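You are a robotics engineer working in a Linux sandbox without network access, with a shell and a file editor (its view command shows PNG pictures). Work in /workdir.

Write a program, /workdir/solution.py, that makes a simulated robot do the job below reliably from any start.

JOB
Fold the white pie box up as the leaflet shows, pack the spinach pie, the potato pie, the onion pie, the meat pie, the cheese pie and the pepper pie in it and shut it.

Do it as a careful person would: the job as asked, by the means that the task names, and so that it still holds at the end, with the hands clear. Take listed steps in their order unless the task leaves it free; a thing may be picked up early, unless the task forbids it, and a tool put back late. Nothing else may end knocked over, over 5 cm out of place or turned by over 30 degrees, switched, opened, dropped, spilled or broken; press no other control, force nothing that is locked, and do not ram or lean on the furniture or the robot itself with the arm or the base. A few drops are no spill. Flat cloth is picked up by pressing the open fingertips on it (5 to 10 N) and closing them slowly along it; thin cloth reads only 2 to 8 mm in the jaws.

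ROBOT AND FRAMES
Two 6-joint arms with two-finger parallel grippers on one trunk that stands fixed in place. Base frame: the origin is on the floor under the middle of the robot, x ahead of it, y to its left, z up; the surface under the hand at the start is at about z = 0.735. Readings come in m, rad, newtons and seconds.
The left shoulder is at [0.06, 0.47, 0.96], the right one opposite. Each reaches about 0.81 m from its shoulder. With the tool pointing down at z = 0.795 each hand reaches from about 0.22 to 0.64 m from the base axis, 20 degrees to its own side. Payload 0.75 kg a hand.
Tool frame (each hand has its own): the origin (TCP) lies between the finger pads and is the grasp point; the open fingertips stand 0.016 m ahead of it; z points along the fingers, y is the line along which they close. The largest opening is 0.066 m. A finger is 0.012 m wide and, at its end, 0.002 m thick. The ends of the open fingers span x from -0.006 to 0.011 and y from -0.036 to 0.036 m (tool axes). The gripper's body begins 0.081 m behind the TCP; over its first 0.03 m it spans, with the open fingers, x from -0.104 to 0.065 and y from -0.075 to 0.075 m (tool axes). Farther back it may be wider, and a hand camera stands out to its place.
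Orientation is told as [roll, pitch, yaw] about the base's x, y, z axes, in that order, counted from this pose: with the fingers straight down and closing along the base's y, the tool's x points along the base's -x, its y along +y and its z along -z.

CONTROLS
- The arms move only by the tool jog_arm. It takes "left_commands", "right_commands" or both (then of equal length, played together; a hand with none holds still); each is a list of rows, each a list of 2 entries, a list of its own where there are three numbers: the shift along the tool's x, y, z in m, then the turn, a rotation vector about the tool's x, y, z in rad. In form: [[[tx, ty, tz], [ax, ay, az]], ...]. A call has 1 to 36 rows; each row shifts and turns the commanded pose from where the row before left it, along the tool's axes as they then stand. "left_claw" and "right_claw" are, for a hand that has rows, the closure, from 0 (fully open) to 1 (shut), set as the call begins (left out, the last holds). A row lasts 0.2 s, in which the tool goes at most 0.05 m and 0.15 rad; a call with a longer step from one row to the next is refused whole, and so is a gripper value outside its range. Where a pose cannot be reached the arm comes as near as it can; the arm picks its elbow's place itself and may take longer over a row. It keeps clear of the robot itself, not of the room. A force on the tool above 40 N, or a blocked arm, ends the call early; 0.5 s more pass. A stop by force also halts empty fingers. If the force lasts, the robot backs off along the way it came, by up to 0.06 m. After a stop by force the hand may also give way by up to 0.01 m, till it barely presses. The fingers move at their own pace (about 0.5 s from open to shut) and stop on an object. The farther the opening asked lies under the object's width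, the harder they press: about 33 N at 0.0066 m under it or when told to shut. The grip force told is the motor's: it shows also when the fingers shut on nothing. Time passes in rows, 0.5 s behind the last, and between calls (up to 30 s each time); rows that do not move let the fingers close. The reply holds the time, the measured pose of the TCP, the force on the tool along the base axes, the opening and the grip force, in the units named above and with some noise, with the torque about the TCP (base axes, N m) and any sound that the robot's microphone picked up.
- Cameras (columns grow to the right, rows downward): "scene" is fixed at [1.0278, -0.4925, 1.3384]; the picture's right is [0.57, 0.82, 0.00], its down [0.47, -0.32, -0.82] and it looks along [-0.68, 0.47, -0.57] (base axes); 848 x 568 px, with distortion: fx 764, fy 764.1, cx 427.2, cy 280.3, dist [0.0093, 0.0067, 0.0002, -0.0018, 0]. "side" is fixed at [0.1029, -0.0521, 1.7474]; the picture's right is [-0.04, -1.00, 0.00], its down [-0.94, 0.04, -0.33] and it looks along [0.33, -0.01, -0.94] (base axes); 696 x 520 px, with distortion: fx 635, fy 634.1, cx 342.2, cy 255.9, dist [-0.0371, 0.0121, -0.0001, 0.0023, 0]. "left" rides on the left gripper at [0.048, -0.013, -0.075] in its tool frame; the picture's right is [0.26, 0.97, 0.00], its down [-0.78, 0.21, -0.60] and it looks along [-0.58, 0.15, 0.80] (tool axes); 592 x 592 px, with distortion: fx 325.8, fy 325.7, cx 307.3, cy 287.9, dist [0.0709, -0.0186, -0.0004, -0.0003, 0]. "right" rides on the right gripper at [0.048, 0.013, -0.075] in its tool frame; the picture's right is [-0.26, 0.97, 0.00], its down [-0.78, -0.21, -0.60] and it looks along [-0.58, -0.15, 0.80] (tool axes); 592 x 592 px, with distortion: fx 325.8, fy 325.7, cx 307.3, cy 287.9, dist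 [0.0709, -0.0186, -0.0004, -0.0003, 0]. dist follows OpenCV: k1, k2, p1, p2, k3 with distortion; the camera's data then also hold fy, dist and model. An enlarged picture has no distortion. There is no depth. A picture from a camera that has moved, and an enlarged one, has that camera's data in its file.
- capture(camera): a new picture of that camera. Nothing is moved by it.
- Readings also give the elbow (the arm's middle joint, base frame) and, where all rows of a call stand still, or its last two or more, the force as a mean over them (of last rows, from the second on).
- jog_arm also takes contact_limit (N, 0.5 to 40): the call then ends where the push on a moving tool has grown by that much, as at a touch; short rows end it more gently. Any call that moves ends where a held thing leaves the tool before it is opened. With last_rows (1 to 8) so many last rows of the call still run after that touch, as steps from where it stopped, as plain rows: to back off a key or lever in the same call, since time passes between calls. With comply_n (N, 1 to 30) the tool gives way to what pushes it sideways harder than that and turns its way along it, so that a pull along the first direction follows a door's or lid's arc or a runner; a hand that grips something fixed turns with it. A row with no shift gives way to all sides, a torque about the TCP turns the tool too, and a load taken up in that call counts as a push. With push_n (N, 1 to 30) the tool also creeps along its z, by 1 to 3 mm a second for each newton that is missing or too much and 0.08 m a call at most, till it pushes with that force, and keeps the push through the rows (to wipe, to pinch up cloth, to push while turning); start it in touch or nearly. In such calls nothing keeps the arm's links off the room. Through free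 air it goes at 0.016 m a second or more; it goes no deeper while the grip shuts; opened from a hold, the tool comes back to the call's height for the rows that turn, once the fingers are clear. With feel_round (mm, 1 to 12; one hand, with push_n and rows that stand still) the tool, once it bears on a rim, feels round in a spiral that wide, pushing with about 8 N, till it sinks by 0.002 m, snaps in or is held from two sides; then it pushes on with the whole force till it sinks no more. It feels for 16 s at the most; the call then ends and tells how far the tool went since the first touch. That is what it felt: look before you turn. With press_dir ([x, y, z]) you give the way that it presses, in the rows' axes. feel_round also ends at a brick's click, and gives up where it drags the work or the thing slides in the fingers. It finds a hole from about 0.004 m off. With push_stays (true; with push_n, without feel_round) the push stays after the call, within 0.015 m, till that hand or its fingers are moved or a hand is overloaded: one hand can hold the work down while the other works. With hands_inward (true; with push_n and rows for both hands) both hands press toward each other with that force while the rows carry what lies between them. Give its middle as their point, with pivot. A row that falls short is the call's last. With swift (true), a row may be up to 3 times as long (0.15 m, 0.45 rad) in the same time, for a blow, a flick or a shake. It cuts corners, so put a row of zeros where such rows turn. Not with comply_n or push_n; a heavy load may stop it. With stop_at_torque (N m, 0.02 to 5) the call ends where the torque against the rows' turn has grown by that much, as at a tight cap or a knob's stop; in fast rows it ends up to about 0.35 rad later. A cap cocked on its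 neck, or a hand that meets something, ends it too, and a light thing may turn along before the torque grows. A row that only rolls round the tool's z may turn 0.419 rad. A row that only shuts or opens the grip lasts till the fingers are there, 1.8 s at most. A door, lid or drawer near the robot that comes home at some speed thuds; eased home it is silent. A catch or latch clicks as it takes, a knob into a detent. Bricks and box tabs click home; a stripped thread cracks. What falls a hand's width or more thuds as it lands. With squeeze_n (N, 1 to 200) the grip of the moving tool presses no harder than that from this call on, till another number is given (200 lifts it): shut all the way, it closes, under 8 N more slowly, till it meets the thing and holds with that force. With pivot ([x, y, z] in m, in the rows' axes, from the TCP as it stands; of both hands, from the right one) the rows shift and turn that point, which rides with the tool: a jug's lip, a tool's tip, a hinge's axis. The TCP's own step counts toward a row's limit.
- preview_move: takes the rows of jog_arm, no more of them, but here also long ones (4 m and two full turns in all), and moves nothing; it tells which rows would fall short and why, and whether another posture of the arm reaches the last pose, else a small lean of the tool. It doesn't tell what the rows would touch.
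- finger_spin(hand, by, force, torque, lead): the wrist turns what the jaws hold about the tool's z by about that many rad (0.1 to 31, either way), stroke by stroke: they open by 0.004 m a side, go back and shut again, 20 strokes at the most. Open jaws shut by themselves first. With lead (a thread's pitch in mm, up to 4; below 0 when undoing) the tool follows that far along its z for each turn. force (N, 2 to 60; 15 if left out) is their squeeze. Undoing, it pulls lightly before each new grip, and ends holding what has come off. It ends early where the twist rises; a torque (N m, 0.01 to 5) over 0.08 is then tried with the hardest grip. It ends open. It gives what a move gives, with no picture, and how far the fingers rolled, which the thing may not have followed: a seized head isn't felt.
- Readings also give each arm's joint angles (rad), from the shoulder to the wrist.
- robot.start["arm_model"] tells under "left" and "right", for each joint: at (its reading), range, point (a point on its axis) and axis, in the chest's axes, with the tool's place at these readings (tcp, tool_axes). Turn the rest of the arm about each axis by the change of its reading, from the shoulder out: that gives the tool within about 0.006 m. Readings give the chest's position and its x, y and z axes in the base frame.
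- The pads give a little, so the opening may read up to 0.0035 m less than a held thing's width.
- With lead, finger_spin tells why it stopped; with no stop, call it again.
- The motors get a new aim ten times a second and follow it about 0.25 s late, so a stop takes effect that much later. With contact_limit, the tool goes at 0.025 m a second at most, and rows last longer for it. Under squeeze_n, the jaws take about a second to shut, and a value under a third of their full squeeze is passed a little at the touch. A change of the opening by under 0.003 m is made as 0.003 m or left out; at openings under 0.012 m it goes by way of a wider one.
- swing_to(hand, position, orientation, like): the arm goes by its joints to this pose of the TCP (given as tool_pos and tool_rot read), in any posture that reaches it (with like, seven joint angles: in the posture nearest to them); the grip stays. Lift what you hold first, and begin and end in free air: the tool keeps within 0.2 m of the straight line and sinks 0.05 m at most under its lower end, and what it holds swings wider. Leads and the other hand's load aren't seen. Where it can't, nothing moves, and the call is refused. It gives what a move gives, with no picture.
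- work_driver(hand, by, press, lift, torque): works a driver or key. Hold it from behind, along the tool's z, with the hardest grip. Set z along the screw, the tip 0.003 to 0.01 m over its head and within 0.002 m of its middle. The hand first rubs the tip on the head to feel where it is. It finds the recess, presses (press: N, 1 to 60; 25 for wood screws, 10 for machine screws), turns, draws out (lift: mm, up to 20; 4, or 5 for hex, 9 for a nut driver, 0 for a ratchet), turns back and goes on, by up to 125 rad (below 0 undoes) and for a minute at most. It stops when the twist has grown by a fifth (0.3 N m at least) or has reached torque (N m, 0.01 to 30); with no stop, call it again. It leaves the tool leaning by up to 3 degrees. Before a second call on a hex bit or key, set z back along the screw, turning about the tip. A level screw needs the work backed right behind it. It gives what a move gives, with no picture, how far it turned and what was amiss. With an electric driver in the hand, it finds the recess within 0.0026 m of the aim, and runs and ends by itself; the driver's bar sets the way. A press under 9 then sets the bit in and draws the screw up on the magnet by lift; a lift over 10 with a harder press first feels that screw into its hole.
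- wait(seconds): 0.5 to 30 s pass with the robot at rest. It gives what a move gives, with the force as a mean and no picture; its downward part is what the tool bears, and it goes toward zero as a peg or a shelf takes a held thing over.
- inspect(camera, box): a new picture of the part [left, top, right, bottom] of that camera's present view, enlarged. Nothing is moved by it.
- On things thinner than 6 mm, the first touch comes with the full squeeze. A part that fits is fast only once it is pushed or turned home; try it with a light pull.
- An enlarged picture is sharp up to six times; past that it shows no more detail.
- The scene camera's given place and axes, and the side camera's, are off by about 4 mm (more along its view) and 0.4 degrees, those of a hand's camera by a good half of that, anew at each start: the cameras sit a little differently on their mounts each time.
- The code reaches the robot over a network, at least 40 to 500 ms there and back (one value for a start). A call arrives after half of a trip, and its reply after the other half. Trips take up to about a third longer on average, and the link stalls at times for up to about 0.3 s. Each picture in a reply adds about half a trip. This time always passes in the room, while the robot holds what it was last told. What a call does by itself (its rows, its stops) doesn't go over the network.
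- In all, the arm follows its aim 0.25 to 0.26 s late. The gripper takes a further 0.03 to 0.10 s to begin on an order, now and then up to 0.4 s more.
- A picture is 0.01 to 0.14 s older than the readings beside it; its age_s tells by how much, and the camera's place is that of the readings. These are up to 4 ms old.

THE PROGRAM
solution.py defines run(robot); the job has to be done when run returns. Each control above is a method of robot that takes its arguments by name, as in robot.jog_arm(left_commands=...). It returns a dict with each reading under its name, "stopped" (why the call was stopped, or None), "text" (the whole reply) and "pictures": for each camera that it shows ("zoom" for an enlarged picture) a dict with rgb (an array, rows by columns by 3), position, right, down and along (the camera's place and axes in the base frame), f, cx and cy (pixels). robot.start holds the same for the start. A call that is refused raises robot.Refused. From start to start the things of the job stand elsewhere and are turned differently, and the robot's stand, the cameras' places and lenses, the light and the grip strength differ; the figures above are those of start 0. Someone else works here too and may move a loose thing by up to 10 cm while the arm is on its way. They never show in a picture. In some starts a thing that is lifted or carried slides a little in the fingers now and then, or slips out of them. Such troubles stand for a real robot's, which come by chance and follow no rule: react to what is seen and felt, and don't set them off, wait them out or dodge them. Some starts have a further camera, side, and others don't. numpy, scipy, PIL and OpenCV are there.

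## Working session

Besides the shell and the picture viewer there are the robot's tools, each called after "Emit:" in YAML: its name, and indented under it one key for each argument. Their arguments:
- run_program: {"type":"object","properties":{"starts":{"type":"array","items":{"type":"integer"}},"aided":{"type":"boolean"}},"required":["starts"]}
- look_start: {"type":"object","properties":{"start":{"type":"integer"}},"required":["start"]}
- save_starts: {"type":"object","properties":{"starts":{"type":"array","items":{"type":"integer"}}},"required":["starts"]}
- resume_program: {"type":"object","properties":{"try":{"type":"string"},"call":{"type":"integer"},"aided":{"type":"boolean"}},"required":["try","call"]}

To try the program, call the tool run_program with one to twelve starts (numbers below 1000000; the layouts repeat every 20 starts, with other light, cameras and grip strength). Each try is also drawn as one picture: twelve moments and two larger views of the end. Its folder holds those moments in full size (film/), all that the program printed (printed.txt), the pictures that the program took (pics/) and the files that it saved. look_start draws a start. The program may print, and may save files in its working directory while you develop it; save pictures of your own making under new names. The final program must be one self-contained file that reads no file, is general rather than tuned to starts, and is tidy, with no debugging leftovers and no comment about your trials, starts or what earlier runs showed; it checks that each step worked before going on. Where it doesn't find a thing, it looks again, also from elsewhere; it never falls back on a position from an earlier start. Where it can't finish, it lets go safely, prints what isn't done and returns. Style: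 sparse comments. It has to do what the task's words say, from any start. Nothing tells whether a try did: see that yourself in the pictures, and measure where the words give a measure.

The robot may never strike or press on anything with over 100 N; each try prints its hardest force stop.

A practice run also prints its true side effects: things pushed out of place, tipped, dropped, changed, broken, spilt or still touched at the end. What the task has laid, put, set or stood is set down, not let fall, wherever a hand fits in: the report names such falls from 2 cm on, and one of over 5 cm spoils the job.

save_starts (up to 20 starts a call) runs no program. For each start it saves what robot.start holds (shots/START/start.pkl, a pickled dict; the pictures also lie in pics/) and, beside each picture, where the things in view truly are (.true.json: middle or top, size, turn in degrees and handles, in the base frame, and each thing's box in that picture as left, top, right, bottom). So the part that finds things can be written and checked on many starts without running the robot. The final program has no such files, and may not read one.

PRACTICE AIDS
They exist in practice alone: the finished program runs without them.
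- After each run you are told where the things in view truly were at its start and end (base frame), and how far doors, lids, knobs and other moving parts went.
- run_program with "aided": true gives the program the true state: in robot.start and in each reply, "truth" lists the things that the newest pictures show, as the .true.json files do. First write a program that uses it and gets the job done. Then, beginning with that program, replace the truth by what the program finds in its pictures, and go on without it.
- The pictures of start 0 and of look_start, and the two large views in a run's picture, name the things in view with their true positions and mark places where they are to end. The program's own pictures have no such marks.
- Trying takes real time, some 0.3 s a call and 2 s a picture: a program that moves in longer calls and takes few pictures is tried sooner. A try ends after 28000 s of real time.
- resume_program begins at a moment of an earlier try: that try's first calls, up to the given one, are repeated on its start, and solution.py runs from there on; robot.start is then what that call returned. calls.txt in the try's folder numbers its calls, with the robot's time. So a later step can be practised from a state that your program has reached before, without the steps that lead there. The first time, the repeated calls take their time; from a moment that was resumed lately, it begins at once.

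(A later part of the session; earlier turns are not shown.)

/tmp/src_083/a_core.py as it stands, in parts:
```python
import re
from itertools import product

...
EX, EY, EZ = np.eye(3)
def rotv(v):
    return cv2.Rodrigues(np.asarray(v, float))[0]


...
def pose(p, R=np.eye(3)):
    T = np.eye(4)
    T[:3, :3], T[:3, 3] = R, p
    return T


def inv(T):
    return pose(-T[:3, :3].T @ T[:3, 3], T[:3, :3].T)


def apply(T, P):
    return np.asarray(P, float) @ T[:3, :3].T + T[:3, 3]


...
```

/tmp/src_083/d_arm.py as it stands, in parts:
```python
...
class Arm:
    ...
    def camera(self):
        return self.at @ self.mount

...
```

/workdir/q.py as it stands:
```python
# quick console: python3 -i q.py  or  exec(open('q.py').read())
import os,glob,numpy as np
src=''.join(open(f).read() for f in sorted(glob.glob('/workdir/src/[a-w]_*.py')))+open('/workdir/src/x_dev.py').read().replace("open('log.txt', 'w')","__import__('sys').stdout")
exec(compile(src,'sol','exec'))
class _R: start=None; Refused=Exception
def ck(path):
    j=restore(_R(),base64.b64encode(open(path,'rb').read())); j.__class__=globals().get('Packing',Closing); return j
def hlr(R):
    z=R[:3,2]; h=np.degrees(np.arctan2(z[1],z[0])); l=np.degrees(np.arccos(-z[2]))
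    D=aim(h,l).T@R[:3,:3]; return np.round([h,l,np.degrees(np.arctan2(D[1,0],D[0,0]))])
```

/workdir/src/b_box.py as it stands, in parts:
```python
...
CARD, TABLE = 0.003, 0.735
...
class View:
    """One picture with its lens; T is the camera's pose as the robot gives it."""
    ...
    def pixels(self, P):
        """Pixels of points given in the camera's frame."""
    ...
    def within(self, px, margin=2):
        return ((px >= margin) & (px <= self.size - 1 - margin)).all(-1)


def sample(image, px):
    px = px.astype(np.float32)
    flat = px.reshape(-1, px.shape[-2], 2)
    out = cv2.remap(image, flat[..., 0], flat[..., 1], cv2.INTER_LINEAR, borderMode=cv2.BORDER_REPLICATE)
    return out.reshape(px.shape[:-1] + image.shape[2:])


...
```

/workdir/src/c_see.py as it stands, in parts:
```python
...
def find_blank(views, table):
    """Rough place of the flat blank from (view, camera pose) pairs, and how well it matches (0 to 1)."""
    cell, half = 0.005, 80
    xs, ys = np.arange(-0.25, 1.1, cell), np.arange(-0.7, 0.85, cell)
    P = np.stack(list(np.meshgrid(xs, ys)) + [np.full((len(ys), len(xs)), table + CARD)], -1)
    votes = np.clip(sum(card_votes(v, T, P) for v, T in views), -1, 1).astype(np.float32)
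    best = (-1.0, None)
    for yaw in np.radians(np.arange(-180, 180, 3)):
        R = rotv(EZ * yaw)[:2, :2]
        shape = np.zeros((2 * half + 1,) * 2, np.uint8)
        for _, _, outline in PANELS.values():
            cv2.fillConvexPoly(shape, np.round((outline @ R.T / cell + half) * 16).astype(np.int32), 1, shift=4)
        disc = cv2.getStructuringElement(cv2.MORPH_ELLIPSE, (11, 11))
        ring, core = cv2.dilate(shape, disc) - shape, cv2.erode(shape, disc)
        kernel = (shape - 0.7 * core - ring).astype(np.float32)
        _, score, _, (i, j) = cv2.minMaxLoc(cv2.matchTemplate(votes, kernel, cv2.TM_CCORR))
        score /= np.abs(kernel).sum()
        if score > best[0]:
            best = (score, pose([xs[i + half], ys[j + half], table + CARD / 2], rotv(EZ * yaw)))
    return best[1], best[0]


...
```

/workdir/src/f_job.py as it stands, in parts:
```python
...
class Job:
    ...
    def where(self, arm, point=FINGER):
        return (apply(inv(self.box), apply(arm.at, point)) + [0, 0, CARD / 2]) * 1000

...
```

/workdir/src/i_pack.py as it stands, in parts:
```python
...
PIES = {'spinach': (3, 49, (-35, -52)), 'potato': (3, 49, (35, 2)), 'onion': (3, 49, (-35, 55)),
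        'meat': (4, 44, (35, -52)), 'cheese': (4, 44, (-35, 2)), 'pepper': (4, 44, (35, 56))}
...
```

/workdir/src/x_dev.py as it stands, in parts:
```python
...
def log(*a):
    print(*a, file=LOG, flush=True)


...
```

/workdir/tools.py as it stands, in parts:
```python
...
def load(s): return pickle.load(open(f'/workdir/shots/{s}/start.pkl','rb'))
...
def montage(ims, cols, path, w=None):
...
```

```bash
cd /workdir && cat > t_pie.py <<'E'
import sys,glob,pickle
exec(open('/workdir/q.py').read())
from tools import montage
def loadsnap(f):
    d=pickle.load(open(f,'rb')); v=View.__new__(View); v.rgb,v.f,v.c,v.dist=d['rgb'],d['f'],d['c'],d['dist']; v.size=np.array(v.rgb.shape[1::-1]); v.camera=d['camera']; d['v']=v; return d
def snaps(pat,tags):
    for f in sorted(glob.glob(f'/workdir/runs/{pat}/snap_*.pkl')):
        d=loadsnap(f); d['file']=f
        if d['tag'] in tags: yield d
E
cat > /tmp/a.py <<'E'
exec(open('/workdir/t_pie.py').read())
ims=[]
for d in snaps('084_start2[1357]',('tray','meat','pepper off')):
    rgb=cv2.GaussianBlur(d['rgb'].astype(np.float32),(0,0),1.5)+8
    Y=np.log(rgb[...,1]**2/rgb[...,0]/rgb[...,2]); S=np.log(rgb[...,0]/rgb[...,2])
    ims+=[np.clip(Y*200+60,0,255).astype(np.uint8),np.clip(S*120,0,255).astype(np.uint8)]
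montage(ims,6,'pics/m0.png',w=220)
E
python3 /tmp/a.py; grep -h "CHANGE" runs/084_*/log.txt | grep -E "(x|y)=-?[0-9][0-9]" | cut -c1-150 | head -40
```

```text
look 74 take ('side', -1) CHANGE lid=-3 wing+=2 x=-24.0 y=0.4 yaw=-1.5 pitch=-3
look 162 take inner CHANGE x=-9.8 y=10.0 yaw=0.7
look 190 pinched CHANGE ear-=-4 top=-2 side+=5 ear+=12 x=-12.5 y=4.2 yaw=0.2
look 56 take ('side', 1) CHANGE lip=-3 x=13.8 y=2.8 yaw=1.1 pitch=-2
look 74 take ('side', -1) CHANGE lid=-3 x=-14.9 y=1.5 yaw=-1.2 pitch=-3
look 56 take ('side', 1) CHANGE lip=-3 x=10.4 y=-1.5 yaw=1.0 pitch=-2
look 74 take ('side', -1) CHANGE lid=-3 lip=-3 x=-26.6 y=-6.3 yaw=-1.4 pitch=-6
look 74 take ('side', -1) CHANGE lid=-3 lip=-3 x=-37.0 y=-0.7 yaw=-2.4 pitch=-5
look 190 pinched CHANGE top=-9 ear-=-2 side+=7 ear+=13 inner=8 x=-12.2 y=1.2 yaw=-0.6
```

View /workdir/pics/m0.png

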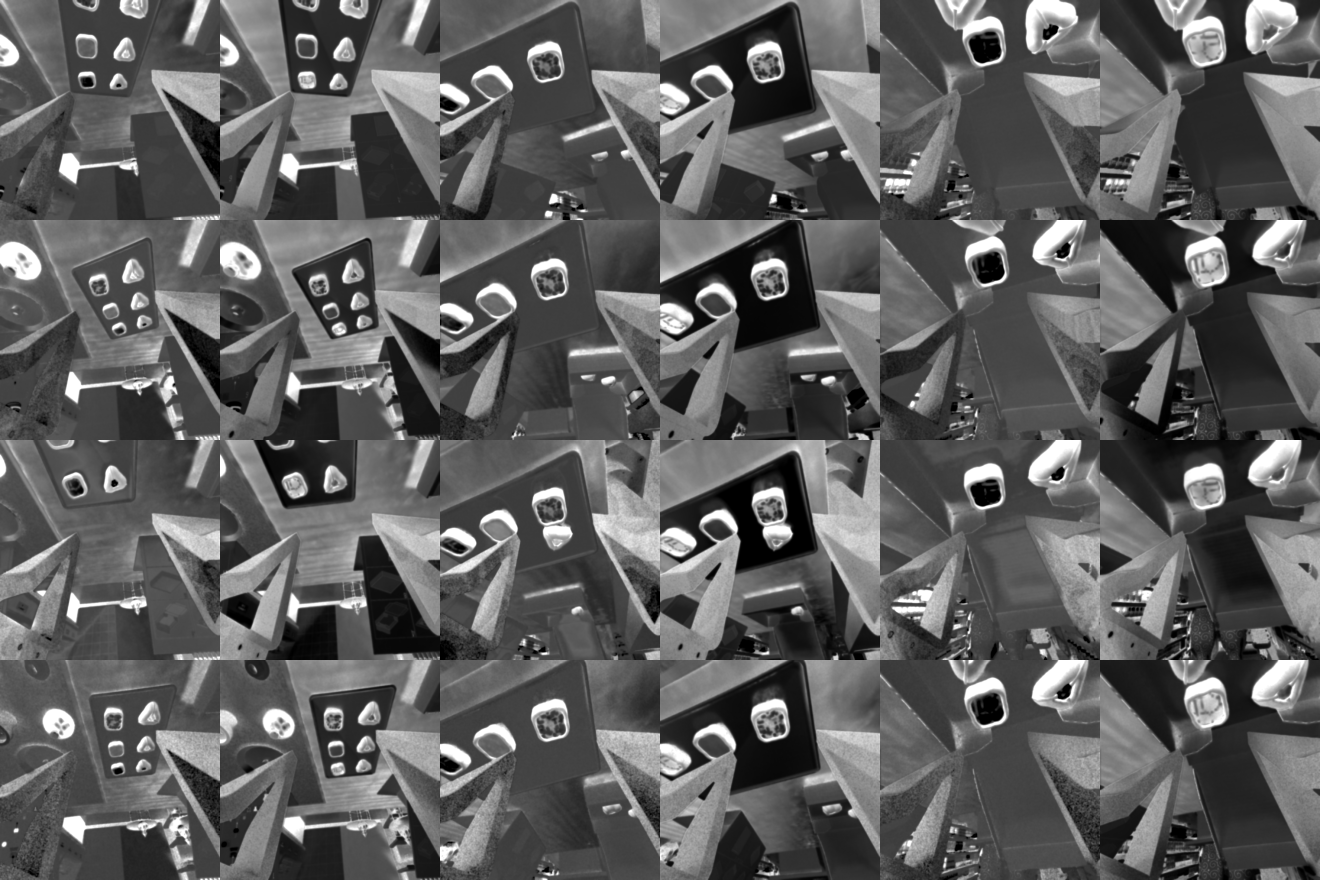

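```bash
cd /workdir && cat > /tmp/a.py <<'E'
exec(open('/workdir/t_pie.py').read())
ims=[]
for d in snaps('084_start2[37]',tuple(PIES)):
    t=d['all'][d['tag']+' pie']; c=np.array(t['centre']); yaw=t['yaw']
    print(d['tag'],t['size'],t['foot_top_z'],yaw, (apply(inv(pose(c,rotv(EZ*np.radians(yaw)))),d['camera'][:3,3])*1000))
    g=np.arange(-40,40,.25)/1000; X,Y=np.meshgrid(g,-g)
    P=apply(pose([c[0],c[1],0.739+0.009],rotv(EZ*np.radians(yaw))),np.stack([X,Y,0*X],-1))
    im=sample(d['rgb'],d['v'].pixels(apply(inv(d['camera']),P))).copy()
    for k in range(0,320,40): im[k,::4]=0; im[::4,k]=0
    ims.append(im)
montage(ims,4,'pics/m0.png',w=320)
E
python3 /tmp/a.py
```

```text
spinach [0.051, 0.049, 0.022] [0.739, 0.761] -82.0 [ 24.9 -63.3 152.1]
potato [0.051, 0.049, 0.022] [0.739, 0.761] -73.0 [ 21.3 -64.3 151.4]
onion [0.051, 0.049, 0.022] [0.739, 0.761] -64.0 [ 35.9 -90.3 135.5]
meat [0.044, 0.044, 0.022] [0.739, 0.761] -82.0 [ 65.1 -14.3 148.3]
cheese [0.044, 0.044, 0.022] [0.739, 0.761] -73.0 [-14.2 -65.6 150.9]
pepper [0.044, 0.044, 0.022] [0.739, 0.761] -64.0 [ -14.6 -101.2  130.6]
spinach [0.051, 0.049, 0.022] [0.739, 0.761] -96.0 [ 63.7 -12.3 144.7]
potato [0.051, 0.049, 0.022] [0.739, 0.761] -87.0 [ 62.5 -13.5 145.9]
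onion [0.051, 0.049, 0.022] [0.739, 0.761] -78.0 [ 36.4 -88.4 131.7]
meat [0.044, 0.044, 0.022] [0.739, 0.761] -96.0 [ 63.1 -14.3 144. ]
cheese [0.044, 0.044, 0.022] [0.739, 0.761] -87.0 [ 62.5 -13.7 144.2]
pepper [0.044, 0.044, 0.022] [0.739, 0.761] -78.0 [ -15.2 -100.2  131.5]
```

View /workdir/pics/m0.png

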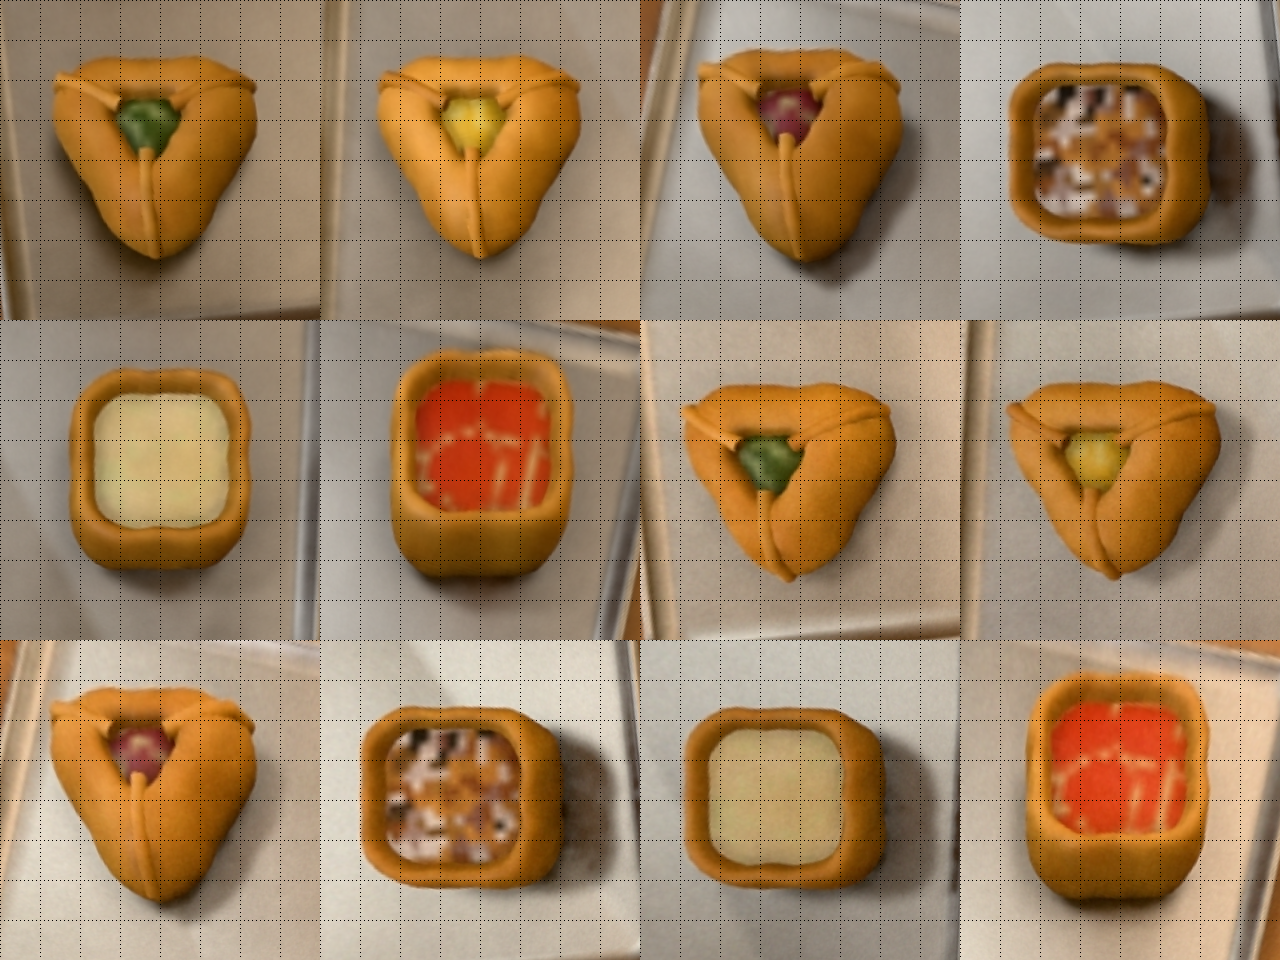

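```bash
cd /workdir && cat > src/c_vpie.py <<'E'


PIE_FOOT = TABLE + 0.004
PIE_CORE, PIE_ROUND = 0.016, {3: 0.0122, 4: 0.0108}
COMPASS = np.array([[np.cos(a), np.sin(a)] for a in np.radians(np.arange(0, 360, 7.5))])
Pie = namedtuple('Pie', 'name corners place yaw score')


def pie_corners(corners, yaw):
    """The centres of a pie's rounded corners; one of its sides runs along yaw."""
    angles = np.radians(yaw + 90 + (np.arange(corners) + 0.5) * 360 / corners)
    return PIE_CORE * np.c_[np.cos(angles), np.sin(angles)]


def grid(centre, half, cell):
    steps = np.arange(-half, half + cell / 2, cell)
    return np.stack(np.meshgrid(steps, steps), -1) + centre


class Counter:
    """A hand's picture, read for pies."""

    def __init__(self, view, camera):
        self.view, self.camera = view, camera
        self.rgb = cv2.GaussianBlur(view.rgb.astype(np.float32), (0, 0), 1) + 8
        self.dark = 0.31 * np.percentile(self.rgb[..., 0], 90)

    def colours(self, xy, height):
        """Logarithms of red, green and blue over the given places, and where these show."""
        Q = apply(inv(self.camera), np.concatenate([xy, np.full(xy.shape[:-1] + (1,), PIE_FOOT + height)], -1))
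        px = self.view.pixels(Q)
        rgb = sample(self.rgb, px)
        return *np.moveaxis(np.log(rgb), -1, 0), self.view.within(px) & (Q[..., 2] > 0.03) & (rgb[..., 0] > self.dark)

    def crust(self, xy):
        r, g, b, shown = self.colours(xy, 0.009)
        return (np.clip((2 * g - r - b - 0.55) / 0.15, -1, 1) * shown).astype(np.float32)

    def cluttered(self, xy):
        """Which share of these places shows anything but grey tray or white card."""
        r, _, b, shown = self.colours(xy, 0.009)
        return np.mean(np.where(shown, r - b > 0.9, 0.2))

    def fit(self, near):
        field, cells = self.crust(grid(near, 0.052, 0.001)), grid(0, 0.04, 0.001) @ COMPASS.T
        slant = (near - self.camera[:2, 3]) / (self.camera[2, 3] - PIE_FOOT)
        best = (-1.0,)
        for corners, smear in ((3, 0.005), (4, 0.008)):
            for yaw in range(0, 360 // corners, 5):
                reach = (COMPASS @ pie_corners(corners, yaw).T).max(1) + PIE_ROUND[corners] + smear * np.abs(COMPASS @ slant)
                beyond = (cells - reach).max(2)
                kernel = (np.clip(-beyond / 0.001, -1, 1) * (np.abs(beyond) < 0.0045)).astype(np.float32)
                _, score, _, at = cv2.minMaxLoc(cv2.matchTemplate(field, kernel, cv2.TM_CCORR) / np.abs(kernel).sum())
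                best = max(best, (score, corners, yaw, at))
        score, corners, yaw, at = best
        place = near + np.array(at) * 0.001 - 0.012
        return Pie(self.filling(corners, place), corners, place, yaw, score)

    def filling(self, corners, place):
        r, g, b, _ = self.colours(grid(place, 0.003 if corners == 3 else 0.01, 0.001), 0.016)
        if corners == 3:
            return 'spinach' if np.median(r - g) < 0.12 else 'potato' if np.median(2 * g - r - b) > 0.3 else 'onion'
        return 'pepper' if np.median(r - g) > 0.85 else 'meat' if g.std() > 0.1 else 'cheese'

    def pies(self, centre, half):
        """The pies within half of a place, the clearest first."""
        xy, radius = grid(centre, half, 0.003), np.linalg.norm(grid(0, 0.039, 0.003), axis=2)
        kernel = ((radius > 0.014) & (radius < 0.024)) - 0.5 * ((radius > 0.031) & (radius < 0.038))
        likely = cv2.filter2D(np.maximum(self.crust(xy), 0), -1, kernel / (kernel > 0).sum(), borderType=cv2.BORDER_CONSTANT)
        found = []
        for _ in range(14):
            _, score, _, (i, j) = cv2.minMaxLoc(likely)
            if score < 0.25:
                break
            found.append(self.fit(xy[j, i]))
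            likely[np.linalg.norm(xy - xy[j, i], axis=2) < 0.025] = 0
        return distinct([pie for pie in found if pie.score > 0.55])


def distinct(pies):
    kept = []
    for pie in sorted(pies, key=lambda pie: -pie.score):
        if all(np.linalg.norm(pie.place - other.place) > 0.033 for other in kept):
            kept.append(pie)
    return kept
E
sed -i 's/^from itertools import product/from collections import namedtuple\nfrom itertools import product/' src/a_core.py
cat > /tmp/a.py <<'E'
exec(open('/workdir/t_pie.py').read())
import time
ims=[]
tags=('tray',)+tuple(PIES)+tuple(n+' off' for n in PIES)
for d in snaps(sys.argv[1],tags):
    c=Counter(d['v'],d['camera']); t0=time.time(); ps=c.pies(d['at'][:2,3],0.25); dt=time.time()-t0
    out=[]
    im=d['rgb'].copy()
    for p in ps:
        best=min(((np.linalg.norm(np.array(t['centre'][:2])-p.place),k,t) for k,t in d['all'].items() if k[:-4] in PIES),key=lambda a:a[0])
        t=best[2]; cen=np.array(t['centre'][:2])+(0.004*np.array([np.cos(np.radians(t['yaw']+90)),np.sin(np.radians(t['yaw']+90))]) if PIES[best[1][:-4]][0]==3 else 0)
        per=360/p.corners
        out.append(f"{p.name[:3]}{'' if p.name==best[1][:-4] else '!!'+best[1][:3]} {p.score:.2f} ({(p.place-cen)[0]*1000:.0f},{(p.place-cen)[1]*1000:.0f},{(p.yaw-t['yaw']+per/2)%per-per/2:.0f})")
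    print(d['file'][-21:-4],d['tag'][:10].ljust(10),f'{dt:.1f}',' | '.join(out))
E
python3 /tmp/a.py '084_start2[1357]'; python3 /tmp/a.py '084_start34'
```

```text
start21/snap_0371 tray       0.6 
start21/snap_0378 spinach    0.5 spi 0.62 (9,2,4)
start21/snap_0397 spinach of 0.1 spi 0.63 (8,2,3)
start21/snap_0399 potato     0.4 pot 0.55 (10,3,-5)
start21/snap_0411 potato off 0.1 pot 0.58 (9,2,2)
start21/snap_0413 onion      0.1 oni 0.57 (9,1,1)
start21/snap_0428 onion off  0.1 oni 0.67 (8,1,1)
start21/snap_0430 meat       0.5 mea 0.61 (11,2,4)
start21/snap_0444 meat off   0.2 spi 0.63 (8,2,3)
start21/snap_0446 cheese     0.3 pep 0.61 (13,2,1) | che 0.58 (12,3,-5)
start21/snap_0458 cheese off 0.3 
start21/snap_0460 pepper     0.1 pep 0.59 (10,1,1)
start21/snap_0479 pepper off 0.2 pep 0.59 (9,1,3)
start23/snap_0366 tray       0.8 spi 0.57 (-1,1,7) | pot 0.56 (1,1,-2) | mea 0.55 (1,-1,-8)
start23/snap_0373 spinach    0.5 mea 0.77 (2,1,2) | spi 0.71 (-0,2,-3) | oni 0.67 (0,2,4) | pot 0.65 (1,2,-2)
start23/snap_0391 spinach of 0.1 spi 0.59 (1,3,1)
start23/snap_0393 potato     0.5 che 0.72 (2,0,-2) | oni 0.61 (-0,2,4) | pot 0.60 (-0,1,-2)
start23/snap_0406 potato off 0.1 
start23/snap_0408 onion      0.3 pep 0.60 (3,1,-11)
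start23/snap_0420 onion off  0.1 
start23/snap_0422 meat       0.6 mea 0.58 (0,1,7)
start23/snap_0435 meat off   0.3 spi 0.55 (-0,1,1)
start23/snap_0437 cheese     0.3 che 0.62 (3,0,-2) | pep 0.60 (4,0,4)
start23/snap_0449 cheese off 0.3 pot 0.60 (2,2,0)
start23/snap_0451 pepper     0.3 pep 0.64 (3,1,-6)
start23/snap_0470 pepper off 0.3 
start25/snap_0376 tray       0.1 oni 0.59 (8,3,2)
start25/snap_0383 spinach    0.9 spi 0.76 (4,4,5) | che 0.66 (8,-1,-4) | mea!!pep 0.65 (9,1,2) | mea 0.57 (5,-1,-5)
start25/snap_0400 spinach of 0.1 spi 0.62 (5,5,1)
start25/snap_0402 potato     0.7 pot 0.63 (3,4,0)
start25/snap_0414 onion      0.1 pep 0.69 (8,1,2) | oni 0.59 (7,2,2)
start25/snap_0429 onion off  0.1 oni 0.67 (7,5,-2)
start25/snap_0431 meat       0.5 
start25/snap_0444 meat off   0.1 spi 0.65 (6,4,1) | mea 0.56 (5,4,-2)
start25/snap_0446 cheese     0.5 pep 0.68 (7,5,2) | che 0.63 (6,4,-4)
start25/snap_0456 pepper     0.6 mea!!pep 0.65 (4,7,2) | che 0.61 (2,6,-2)
start25/snap_0475 pepper off 0.3 pep 0.64 (7,6,1)
start27/snap_0367 tray       0.9 
start27/snap_0374 spinach    0.5 spi 0.63 (-1,4,6)
start27/snap_0392 spinach of 0.1 spi 0.63 (-2,4,3)
start27/snap_0394 potato     0.2 pot 0.61 (-0,3,-3) | oni 0.58 (2,2,3)
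start27/snap_0407 potato off 0.1 pot 0.58 (-2,3,3)
start27/snap_0409 onion      0.2 
start27/snap_0423 onion off  0.1 oni 0.66 (-0,3,2)
start27/snap_0425 meat       0.3 mea 0.67 (1,4,-9)
start27/snap_0439 meat off   0.2 spi 0.64 (-1,4,3)
start27/snap_0441 cheese     0.1 che 0.65 (-0,3,-3) | pep 0.62 (1,2,3)
start27/snap_0453 cheese off 0.3 oni 0.63 (0,3,2)
start27/snap_0455 pepper     0.2 pep 0.60 (2,1,-2)
start27/snap_0473 pepper off 0.3 
start34/snap_0370 tray       0.8 che 0.55 (13,2,-2)
start34/snap_0377 spinach    0.9 spi 0.65 (9,3,7)
start34/snap_0389 potato     0.7 pot 0.66 (10,3,-2) | oni 0.62 (10,2,5) | spi 0.57 (10,2,-1)
start34/snap_0403 potato off 0.1 pot 0.59 (7,3,3)
start34/snap_0405 onion      0.6 oni 0.56 (9,3,5) | pot 0.56 (8,-1,3)
start34/snap_0419 onion off  0.2 oni 0.66 (8,3,3)
start34/snap_0421 meat       0.6 mea 0.64 (12,2,-2) | pot!!spi 0.61 (9,2,-1)
start34/snap_0435 meat off   0.1 
start34/snap_0437 cheese     0.4 che 0.65 (11,3,-1) | pep 0.64 (13,5,5)
start34/snap_0449 cheese off 0.6 oni 0.56 (8,3,3)
start34/snap_0451 pepper     0.2 pep 0.56 (11,5,5)
start34/snap_0470 pepper off 0.3 pep 0.57 (11,5,3)
```

```bash
cd /workdir && cat > /tmp/a.py <<'E'
exec(open('/workdir/t_pie.py').read())
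ims=[]
for d in snaps('084_start2[157]',('potato','meat','onion','pepper')):
    c=Counter(d['v'],d['camera']); t=d['all'][d['tag']+' pie']; p=c.fit(np.array(t['centre'][:2])+[.005,.003])
    xy=grid(p.place,.05,.0005); r,g,b,s=c.colours(xy,.009); Y=2*g-r-b
    im=np.clip(np.exp(np.dstack([r,g,b]))-8,0,255).astype(np.uint8)
    m=cv2.applyColorMap(np.clip(Y*200,0,255).astype(np.uint8),cv2.COLORMAP_JET)[...,::-1].copy()
    slant=(p.place-c.camera[:2,3])/(c.camera[2,3]-PIE_FOOT)
    reach=(COMPASS@pie_corners(p.corners,p.yaw).T).max(1)+PIE_ROUND[p.corners]+(.005 if p.corners==3 else .008)*np.abs(COMPASS@slant)
    bey=((xy-p.place)@COMPASS.T-reach).max(2); m[np.abs(bey)<.0003]=255; im[np.abs(bey)<.0003]=255; m[~s]=0
    print(p.name,round(p.score,2),np.percentile(Y[(bey<-.001)&(bey>-.004)],[10,50,90]).round(2).tolist(),np.percentile(Y[(bey>.001)&(bey<.004)],[10,50,90]).round(2).tolist())
    ims+=[im,m]
montage(ims,6,'pics/m0.png')
E
python3 /tmp/a.py
```

```text
potato 0.56 [0.01, 0.63, 1.4] [0.0, 0.01, 0.02]
onion 0.58 [0.01, 0.69, 1.32] [-0.01, 0.01, 0.02]
meat 0.62 [0.24, 0.68, 1.31] [0.01, 0.02, 0.03]
pepper 0.58 [0.19, 0.73, 1.21] [0.0, 0.01, 0.37]
potato 0.63 [-0.01, 0.94, 1.51] [-0.01, -0.0, 0.02]
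onion 0.6 [0.08, 0.67, 1.49] [0.01, 0.02, 0.07]
meat 0.53 [0.13, 0.64, 1.37] [-0.0, 0.02, 0.48]
meat 0.65 [0.25, 0.86, 1.36] [-0.02, 0.01, 0.31]
potato 0.6 [0.04, 0.76, 1.36] [0.01, 0.02, 0.04]
onion 0.55 [0.14, 0.56, 1.33] [0.02, 0.04, 0.05]
meat 0.65 [0.2, 0.67, 1.35] [0.03, 0.04, 0.07]
pepper 0.58 [0.25, 0.63, 1.18] [0.03, 0.04, 0.11]
```

View /workdir/pics/m0.png

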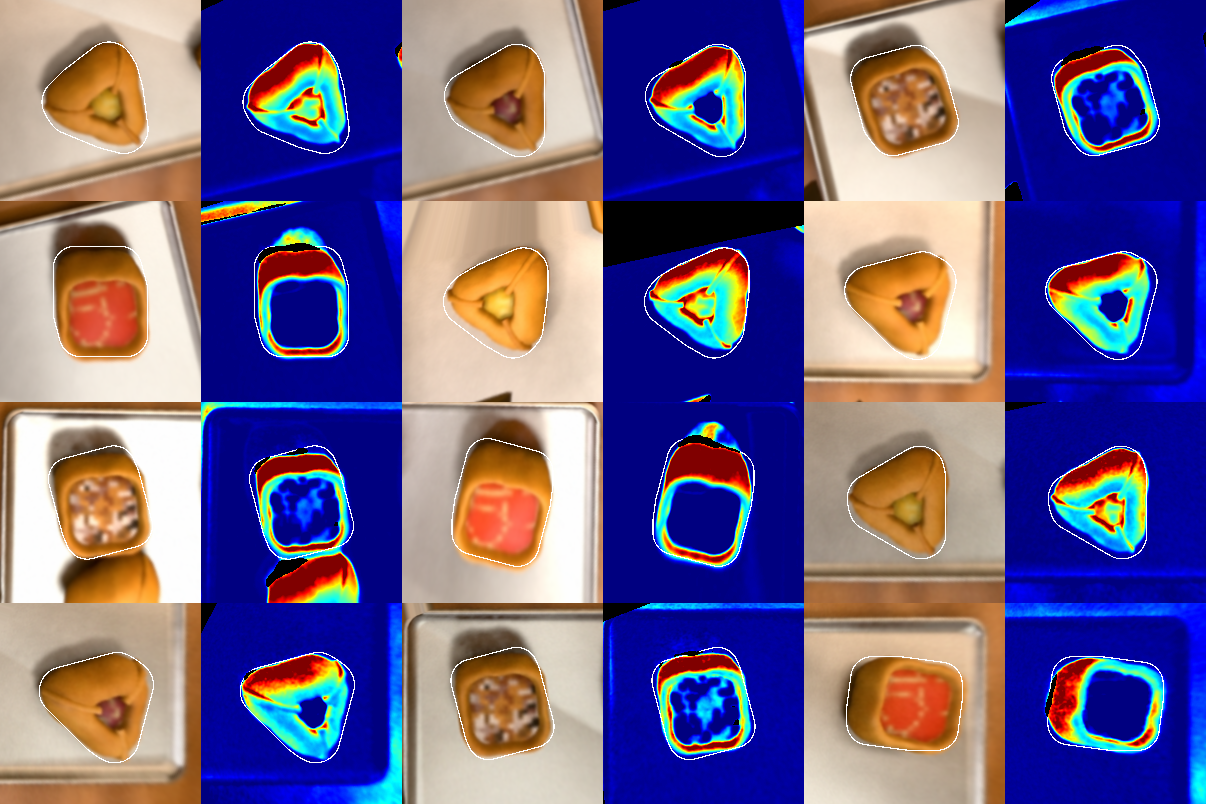

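```bash
cd /workdir && python3 - <<'E'
import re
s=open('src/c_vpie.py').read()
s=s.replace('''        return (np.clip((2 * g - r - b - 0.55) / 0.15, -1, 1) * shown).astype(np.float32)''','''        return ((np.clip(2 * g - r - b, 0, 0.6) / 0.6 + np.clip(r - b - 0.4, 0, 1) - 1) * shown).astype(np.float32)''')
s=s.replace('''                kernel = (np.clip(-beyond / 0.001, -1, 1) * (np.abs(beyond) < 0.0045)).astype(np.float32)
''','''                kernel = np.clip(-beyond / 0.001, -1, 1) * (np.abs(beyond) < 0.004)
                kernel = (kernel / np.where(kernel > 0, kernel[kernel > 0].sum(), -kernel[kernel < 0].sum()) / 2).astype(np.float32)
''').replace("cv2.TM_CCORR) / np.abs(kernel).sum())","cv2.TM_CCORR))")
s=s.replace("PIE_CORE, PIE_ROUND = 0.016, {3: 0.0122, 4: 0.0108}","PIE_CORE, PIE_ROUND, PIE_SMEAR = {3: 0.016, 4: 0.016}, {3: 0.0122, 4: 0.0108}, {3: 0.005, 4: 0.008}").replace("PIE_CORE * np","PIE_CORE[corners] * np")
s=s.replace("for corners, smear in ((3, 0.005), (4, 0.008)):","for corners, smear in PIE_SMEAR.items():")
open('src/c_vpie.py','w').write(s)
E
cat > /tmp/a.py <<'E'
exec(open('/workdir/t_pie.py').read())
from scipy.optimize import minimize
data={3:[],4:[]}
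for d in snaps('084_start2[137]',tuple(PIES)):
    c=Counter(d['v'],d['camera']); t=d['all'][d['tag']+' pie']; p=c.fit(np.array(t['centre'][:2])+[.005,.003]); data[p.corners].append((c,p.place)); print(d['tag'],p.name,round(p.score,2),end='; ')
for k in (3,4):
    keep=dict(PIE_SMEAR); PIE_SMEAR.clear()
    def f(x):
        PIE_CORE[k],PIE_ROUND[k],PIE_SMEAR[k]=x/1000
        return -np.mean([c.fit(p).score for c,p in data[k]])
    r=minimize(f,[16,11,5],method='Nelder-Mead',options=dict(maxfev=60,initial_simplex=[[16,11,5],[14,12,5],[16,10,5],[16,11,7]])); print(k,r.x,r.fun); PIE_SMEAR.update(keep)
E
python3 /tmp/a.py
```

```text
spinach spinach 0.73; potato potato 0.65; onion onion 0.65; meat meat 0.75; cheese cheese 0.73; pepper pepper 0.66; spinach spinach 0.74; potato potato 0.72; onion onion 0.7; meat meat 0.7; cheese cheese 0.75; pepper pepper 0.74; spinach spinach 0.7; potato potato 0.68; onion onion 0.72; meat meat 0.74; cheese cheese 0.77; pepper pepper 0.72; 3 [14.5 12.3  3.8] -0.8375614086786906
4 [13.3 11.7  8.5] -0.8515930043326484
```

```bash
cd /workdir && python3 - <<'E'
s=open('src/c_vpie.py').read()
s=s.replace("PIE_CORE, PIE_ROUND, PIE_SMEAR = {3: 0.016, 4: 0.016}, {3: 0.0122, 4: 0.0108}, {3: 0.005, 4: 0.008}","PIE_CORE, PIE_ROUND, PIE_SMEAR = {3: 0.0146, 4: 0.0135}, 0.012, {3: 0.004, 4: 0.008}").replace("PIE_ROUND[corners]","PIE_ROUND")
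s=s.replace("pie.score > 0.55","pie.score > 0.3")
s=s.replace("return 'pepper' if np.median(r - g) > 0.85 else","return 'pepper' if np.median(2 * g - r - b) < -0.15 and np.median(r - g) > 0.5 else")
open('src/c_vpie.py','w').write(s)
E
cat > t_pie2.py <<'E'
exec(open('/workdir/t_pie.py').read())
import time
ims=[]
tags=('tray',)+tuple(PIES)+tuple(n+' off' for n in PIES)
for d in snaps(sys.argv[1],tags):
    c=Counter(d['v'],d['camera']); t0=time.time(); ps=c.pies(d['at'][:2,3],0.25); dt=time.time()-t0
    out=[]
    im=d['rgb'].copy()
    for p in ps:
        best=min(((np.linalg.norm(np.array(t['centre'][:2])-p.place),k,t) for k,t in d['all'].items() if k[:-4] in PIES),key=lambda a:a[0])
        t=best[2]; cen=np.array(t['centre'][:2])+(0.004*np.array([np.cos(np.radians(t['yaw']+90)),np.sin(np.radians(t['yaw']+90))]) if PIES[best[1][:-4]][0]==3 else 0)
        per=360/p.corners
        out.append(f"{p.name[:3]}{'' if p.name==best[1][:-4] else '!!'+best[1][:3]} {p.score:.2f} ({(p.place-cen)[0]*1000:.0f},{(p.place-cen)[1]*1000:.0f},{(p.yaw-t['yaw']+per/2)%per-per/2:.0f})")
    print(d['file'][-16:-4],d['tag'][:8].ljust(8),' | '.join(out))
E
python3 t_pie2.py '084_start2[15]'; python3 t_pie2.py '084_start34'
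```

```text
21/snap_0371 tray     pot 0.84 (10,0,0) | oni 0.80 (10,0,1) | che 0.77 (12,-1,-5) | pep 0.72 (13,-1,1) | spi 0.47 (10,-0,-1)
21/snap_0378 spinach  spi 0.85 (9,0,-1) | pot 0.65 (10,1,0) | oni 0.40 (9,1,-4) | oni!!che 0.31 (14,3,-30)
21/snap_0397 spinach  spi 0.83 (9,0,3)
21/snap_0399 potato   pot 0.85 (10,1,0) | oni 0.83 (10,0,1)
21/snap_0411 potato o pot 0.83 (9,0,2)
21/snap_0413 onion    oni 0.87 (9,-1,1)
21/snap_0428 onion of oni 0.81 (8,0,1) | pot 0.52 (8,1,2)
21/snap_0430 meat     mea 0.84 (11,2,-1) | che 0.66 (14,3,0) | pep 0.43 (15,2,1)
21/snap_0444 meat off spi 0.81 (9,-0,3) | mea 0.76 (10,3,2) | pot 0.70 (8,-1,2)
21/snap_0446 cheese   che 0.86 (12,3,0) | pep 0.83 (14,2,1)
21/snap_0458 cheese o pot 0.75 (8,-1,-3) | che 0.74 (10,2,0) | oni 0.59 (8,0,6) | mea 0.46 (12,1,2)
21/snap_0460 pepper   pep 0.80 (11,2,1)
21/snap_0479 pepper o pep 0.75 (10,2,3) | oni 0.63 (9,0,1)
25/snap_0376 tray     oni 0.85 (5,2,2) | pep 0.72 (7,1,2)
25/snap_0383 spinach  spi 0.77 (4,4,0) | che 0.73 (8,0,1) | mea!!pep 0.65 (8,1,-3) | mea 0.57 (6,0,-5) | pot 0.37 (3,3,1) | spi!!che 0.31 (41,-135,36)
25/snap_0400 spinach  spi 0.80 (5,3,1)
25/snap_0402 potato   pot 0.87 (4,2,0) | oni 0.83 (4,2,2) | oni!!pep 0.32 (7,6,-33)
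25/snap_0414 onion    oni 0.89 (5,1,2) | pep 0.84 (8,1,2)
25/snap_0429 onion of oni 0.70 (6,2,-2)
25/snap_0431 meat     mea 0.72 (5,4,0) | pot 0.64 (4,3,2) | pep 0.62 (10,5,2) | che 0.59 (8,5,1)
25/snap_0444 meat off mea 0.81 (6,5,-2) | spi 0.81 (7,2,1)
25/snap_0446 cheese   che 0.87 (6,5,1) | pep 0.83 (8,5,2) | pot 0.39 (5,1,-3)
25/snap_0456 pepper   pep 0.80 (4,8,2) | che 0.68 (1,7,3)
25/snap_0475 pepper o pep 0.79 (7,6,1) | oni 0.50 (6,1,3)
34/snap_0370 tray     pot 0.88 (9,2,-2) | che 0.87 (12,2,-2) | oni 0.84 (9,3,-1) | pep 0.78 (13,3,4)
34/snap_0377 spinach  spi 0.85 (9,2,2) | pot 0.58 (11,3,-7) | pot!!oni 0.37 (9,4,-6) | oni!!che 0.33 (12,6,-27)
34/snap_0389 potato   pot 0.90 (10,2,-2) | oni 0.84 (11,2,0) | spi 0.73 (10,1,-1)
34/snap_0403 potato o pot 0.85 (8,0,-2)
34/snap_0405 onion    oni 0.89 (10,1,0) | oni!!pot 0.56 (10,-4,-2)
34/snap_0419 onion of oni 0.79 (8,1,-2) | pot 0.47 (9,3,3)
34/snap_0421 meat     mea 0.82 (12,3,3) | pot!!spi 0.75 (10,2,4) | che 0.60 (15,4,4) | pep 0.41 (16,5,0)
34/snap_0435 meat off mea 0.70 (11,4,3) | pot 0.68 (9,1,3)
34/snap_0437 cheese   che 0.84 (12,4,-1) | mea!!pep 0.82 (14,6,0)
34/snap_0449 cheese o pot 0.78 (9,1,-2) | che 0.72 (10,3,3) | oni 0.61 (9,1,3) | mea 0.42 (12,2,-2)
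34/snap_0451 pepper   pep 0.80 (11,6,0)
34/snap_0470 pepper o pep 0.81 (9,4,3) | oni 0.45 (9,3,-2)
```

```bash
cd /workdir && cat > /tmp/a.py <<'E'
exec(open('/workdir/t_pie.py').read())
F={k:[] for k in PIES}
tags=('tray',)+tuple(PIES)+tuple(n+' off' for n in PIES)
for d in snaps('08[124]_start*',tags):
    c=Counter(d['v'],d['camera'])
    for p in c.pies(d['at'][:2,3],0.25):
        if p.score<.65: continue
        best=min(((np.linalg.norm(np.array(t['centre'][:2])-p.place),k) for k,t in d['all'].items() if k[:-4] in PIES))
        if best[0]>.03: print('false',d['file'],p); continue
        r,g,b,_=c.colours(grid(p.place,.003 if p.corners==3 else .009,.001),.016)
        F[best[1][:-4]].append([np.median(r-g),np.median(2*g-r-b),np.median(g-b),g.std(),(r-g).std(),p.corners])
for k,v in F.items():
    v=np.array(v); print(k,len(v),[f'{a:.2f}..{b:.2f}' for a,b in zip(v.min(0),v.max(0))])
E
python3 /tmp/a.py
```

```text
spinach 23 ['-0.12..0.13', '0.59..1.10', '0.59..1.15', '0.09..0.22', '0.04..0.16', '3.00..3.00']
potato 29 ['0.18..0.36', '0.60..1.01', '0.86..1.36', '0.06..0.15', '0.03..0.06', '3.00..3.00']
onion 26 ['0.47..0.86', '-0.71..0.02', '0.04..0.51', '0.14..0.42', '0.05..0.30', '3.00..3.00']
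meat 16 ['0.36..0.52', '0.06..0.21', '0.43..0.70', '0.16..0.23', '0.10..0.14', '4.00..4.00']
cheese 24 ['0.00..0.24', '0.16..0.33', '0.24..0.44', '0.00..0.05', '0.00..0.03', '4.00..4.00']
pepper 31 ['0.81..1.23', '-0.58..-0.02', '0.35..1.12', '0.13..0.22', '0.12..0.20', '4.00..4.00']
```

```bash
cd /workdir && for s in 25 27 23; do echo == $s; sed -n '/STEP 14/,$p' runs/084_start$s/log.txt | sed -E 's/(ear[-+]|heel[-+]|top|inner)=[0-9-]+ ?//g' | cut -c1-170; done; cat t_ev.py; python3 - <<'E'
import sys; sys.path.insert(0,'/workdir')
from tools import *
import glob
ims=[]
for s in (25,27):
    ims+=[Image.open(f) for f in sorted(glob.glob(f'/workdir/runs/084_start{s}/peek*'))[-10:]][1:9]
montage(ims,4,'/workdir/pics/m0.png',w=330)
E
```

```text
== 25
STEP 14
[  0.8 -89.4  37.6] 0.0158
@ 484 horn side-=89 front=89 lip=73 x=380.0 y=-3.5 yaw=0.6 z 0 tilt 0
@ 487 up front=89 wing-=95 lid=62 lip=73 x=379.9 y=-3.5 yaw=0.6 z 0 tilt 0
@ 489 rocked 0.0101 front=89 wing-=95 lid=60 lip=85 x=380.0 y=-7.4 yaw=0.0 z 0 tilt 0
@ 491 lid 76 front=89 wing-=95 lid=73 lip=98 x=380.0 y=-7.3 yaw=0.0 z 0 tilt 0
@ 493 lid 82 front=89 wing-=95 lid=78 lip=98 x=380.0 y=-7.4 yaw=0.0 z 0 tilt 0
@ 496 lid 87 front=89 wing-=95 lid=87 lip=93 x=380.0 y=-5.6 yaw=1.2 z 0 tilt 0
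@ 499 horn off front=89 wing-=95 lid=88 lip=92 x=379.6 y=-6.4 yaw=0.9 z 0 tilt 0
@ 501 pressed side-=89 front=89 wing-=95 lid=92 lip=89 x=379.5 y=-6.0 yaw=0.9 z 0 tilt 0
@ 504 off front=89 wing-=95 lid=91 lip=88 x=379.4 y=-5.9 yaw=1.0 z 0 tilt 0
@ 506 later front=89 wing-=95 lid=91 lip=88 x=379.4 y=-5.8 yaw=0.9 z 0 tilt 0
CHECKPOINT 15 506
STEP 15
look 512 over CHANGE lip=15 x=-0.7 y=-2.6 yaw=0.6
CHECKPOINT 16 512
== 27
STEP 14
[  1.6 -90.6  38.6] 0.0144
@ 483 horn front=90 side+=88 lip=71 x=388.8 y=-13.0 yaw=-3.6 z 0 tilt 0
@ 486 up front=90 lid=62 lip=71 wing+=102 x=388.9 y=-13.6 yaw=-3.4 z 1 tilt 0
@ 488 rocked 0.0101 front=90 lid=61 lip=86 wing+=102 x=388.3 y=-14.7 yaw=-3.9 z 0 tilt 0
@ 490 lid 76 front=90 lid=74 lip=99 wing+=102 x=388.9 y=-15.3 yaw=-4.2 z 0 tilt 0
@ 492 lid 82 front=89 lid=78 lip=98 wing+=102 x=389.0 y=-15.3 yaw=-4.1 z 0 tilt 0
@ 495 lid 87 front=90 lid=89 lip=92 wing+=102 x=389.0 y=-13.3 yaw=-3.4 z 0 tilt 0
@ 498 horn off front=89 lid=90 wing-=96 lip=90 wing+=102 x=388.4 y=-14.5 yaw=-3.8 z 0 tilt 0
@ 500 pressed front=89 lid=92 wing-=96 lip=88 wing+=102 x=388.3 y=-14.2 yaw=-3.9 z 0 tilt 0
@ 503 off front=89 lid=92 lip=88 wing+=102 x=388.3 y=-14.2 yaw=-3.9 z 0 tilt 0
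@ 505 later front=89 lid=92 lip=88 wing+=102 x=388.3 y=-14.2 yaw=-3.9 z 0 tilt 0
CHECKPOINT 15 505
STEP 15
look 511 over CHANGE lip=17 x=-0.7 y=-1.8 yaw=-0.5
CHECKPOINT 16 511
== 23
STEP 14
[  0.3 -91.5  37.3] 0.0155
@ 482 horn front=89 side+=89 lip=71 x=389.1 y=-10.8 yaw=-1.2 z 0 tilt 0
@ 485 up front=89 lid=62 lip=71 wing+=102 x=389.6 y=-10.8 yaw=-1.0 z 0 tilt 0
@ 487 rocked 0.0101 front=89 lid=61 lip=88 wing+=102 x=390.0 y=-12.7 yaw=-1.2 z 0 tilt 0
@ 489 lid 76 front=89 lid=76 lip=98 wing+=102 x=391.0 y=-13.3 yaw=-1.2 z 0 tilt 0
@ 491 lid 82 front=89 lid=77 lip=98 wing+=102 x=390.9 y=-13.4 yaw=-1.2 z 0 tilt 0
@ 494 lid 87 front=89 lid=89 lip=91 wing+=102 x=391.0 y=-10.4 yaw=-0.0 z 0 tilt 0
@ 497 horn off front=89 wing-=95 lid=89 lip=91 wing+=102 x=391.0 y=-10.5 yaw=0.0 z 0 tilt 0
@ 499 pressed front=89 wing-=95 lid=91 lip=89 wing+=102 x=391.0 y=-10.5 yaw=-0.0 z 0 tilt 0
@ 502 off front=89 lid=92 lip=88 wing+=102 x=391.0 y=-11.0 yaw=-0.0 z 0 tilt 0
@ 504 later front=89 lid=92 lip=88 wing+=102 x=391.0 y=-11.0 yaw=-0.0 z 0 tilt 0
CHECKPOINT 15 504
STEP 15
look 510 over CHANGE lip=17 x=2.1 y=0.3 yaw=1.1
CHECKPOINT 16 510
exec(open('/workdir/t_track.py').read())
import time,collections
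from multiprocessing import Pool
use=sys.argv[2].split(',')
def spread_for(st):
    spread=dict(BASE)
    if abs(st.get('roll',0))>10 or abs(st.get('pitch',0))>10: spread.update(x=.012,y=.006,roll=3,pitch=2,yaw=2,rise=.003)
    for k in FOLDS:
        if st.get(k,0)>20: spread[k]=(15 if k in('back','lip') or k[0]=='wing' else 7 if k[0] in('side','ear','heel') else 4)
        if st.get('inner',0)>60 and k[0]=='ear': spread[k]=1
    return spread
def one(run):
    import io,contextlib
    with contextlib.redirect_stdout(io.StringIO()): cal=calibrate(run)
    out=[]
    for f in sorted(glob.glob(run+'/rec*')):
        r=loadrec(f); st=dict(r['state']); m=Match(sights(r,cal,use),st,spread_for(st)).fit()
        out.append((run,r['n'],r['tag'],r['true'],m.state,m.doubt,m.support(),{k:m.support([k]) for k in FOLDS},st))
    return out
res=sum(Pool(2).map(one,sorted(glob.glob(sys.argv[1]))),[]); pickle.dump(res,open('/tmp/ev.pkl','wb'))
E_=collections.defaultdict(list); off={}
for run,n,tag,true,est,doubt,sup,sups,st in res:
    off.setdefault(run,{k:est[k]-true[k] for k in('x','y','yaw')})
    for k,v in true.items():
        e=est[k]-v-off[run].get(k,0); e*=1000 if k in('x','y','rise') else 1
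        if k in POSE_KEYS or v>20: E_[k,0 if k in POSE_KEYS else int(v>75)].append(e)
        if abs(e)>(4 if k in POSE_KEYS else 7): print(run[-7:],n,tag[:18],k,'true',round(v,2),'err %.1f doubt %.1f'%(e,doubt[k]*(1000 if k in('x','y','rise') else 1)),'sup %d %.2f'%(sups.get(k,sup)))
for k,e in E_.items(): print(k,len(e),'med %.1f sd %.1f'%(np.median(e),1.48*np.median(np.abs(e-np.median(e)))),end=' | ')
print(); print('support',np.percentile([r[6][1] for r in res],[0,5,50])*100); print({k[-2:]:short(v) for k,v in off.items()})
```

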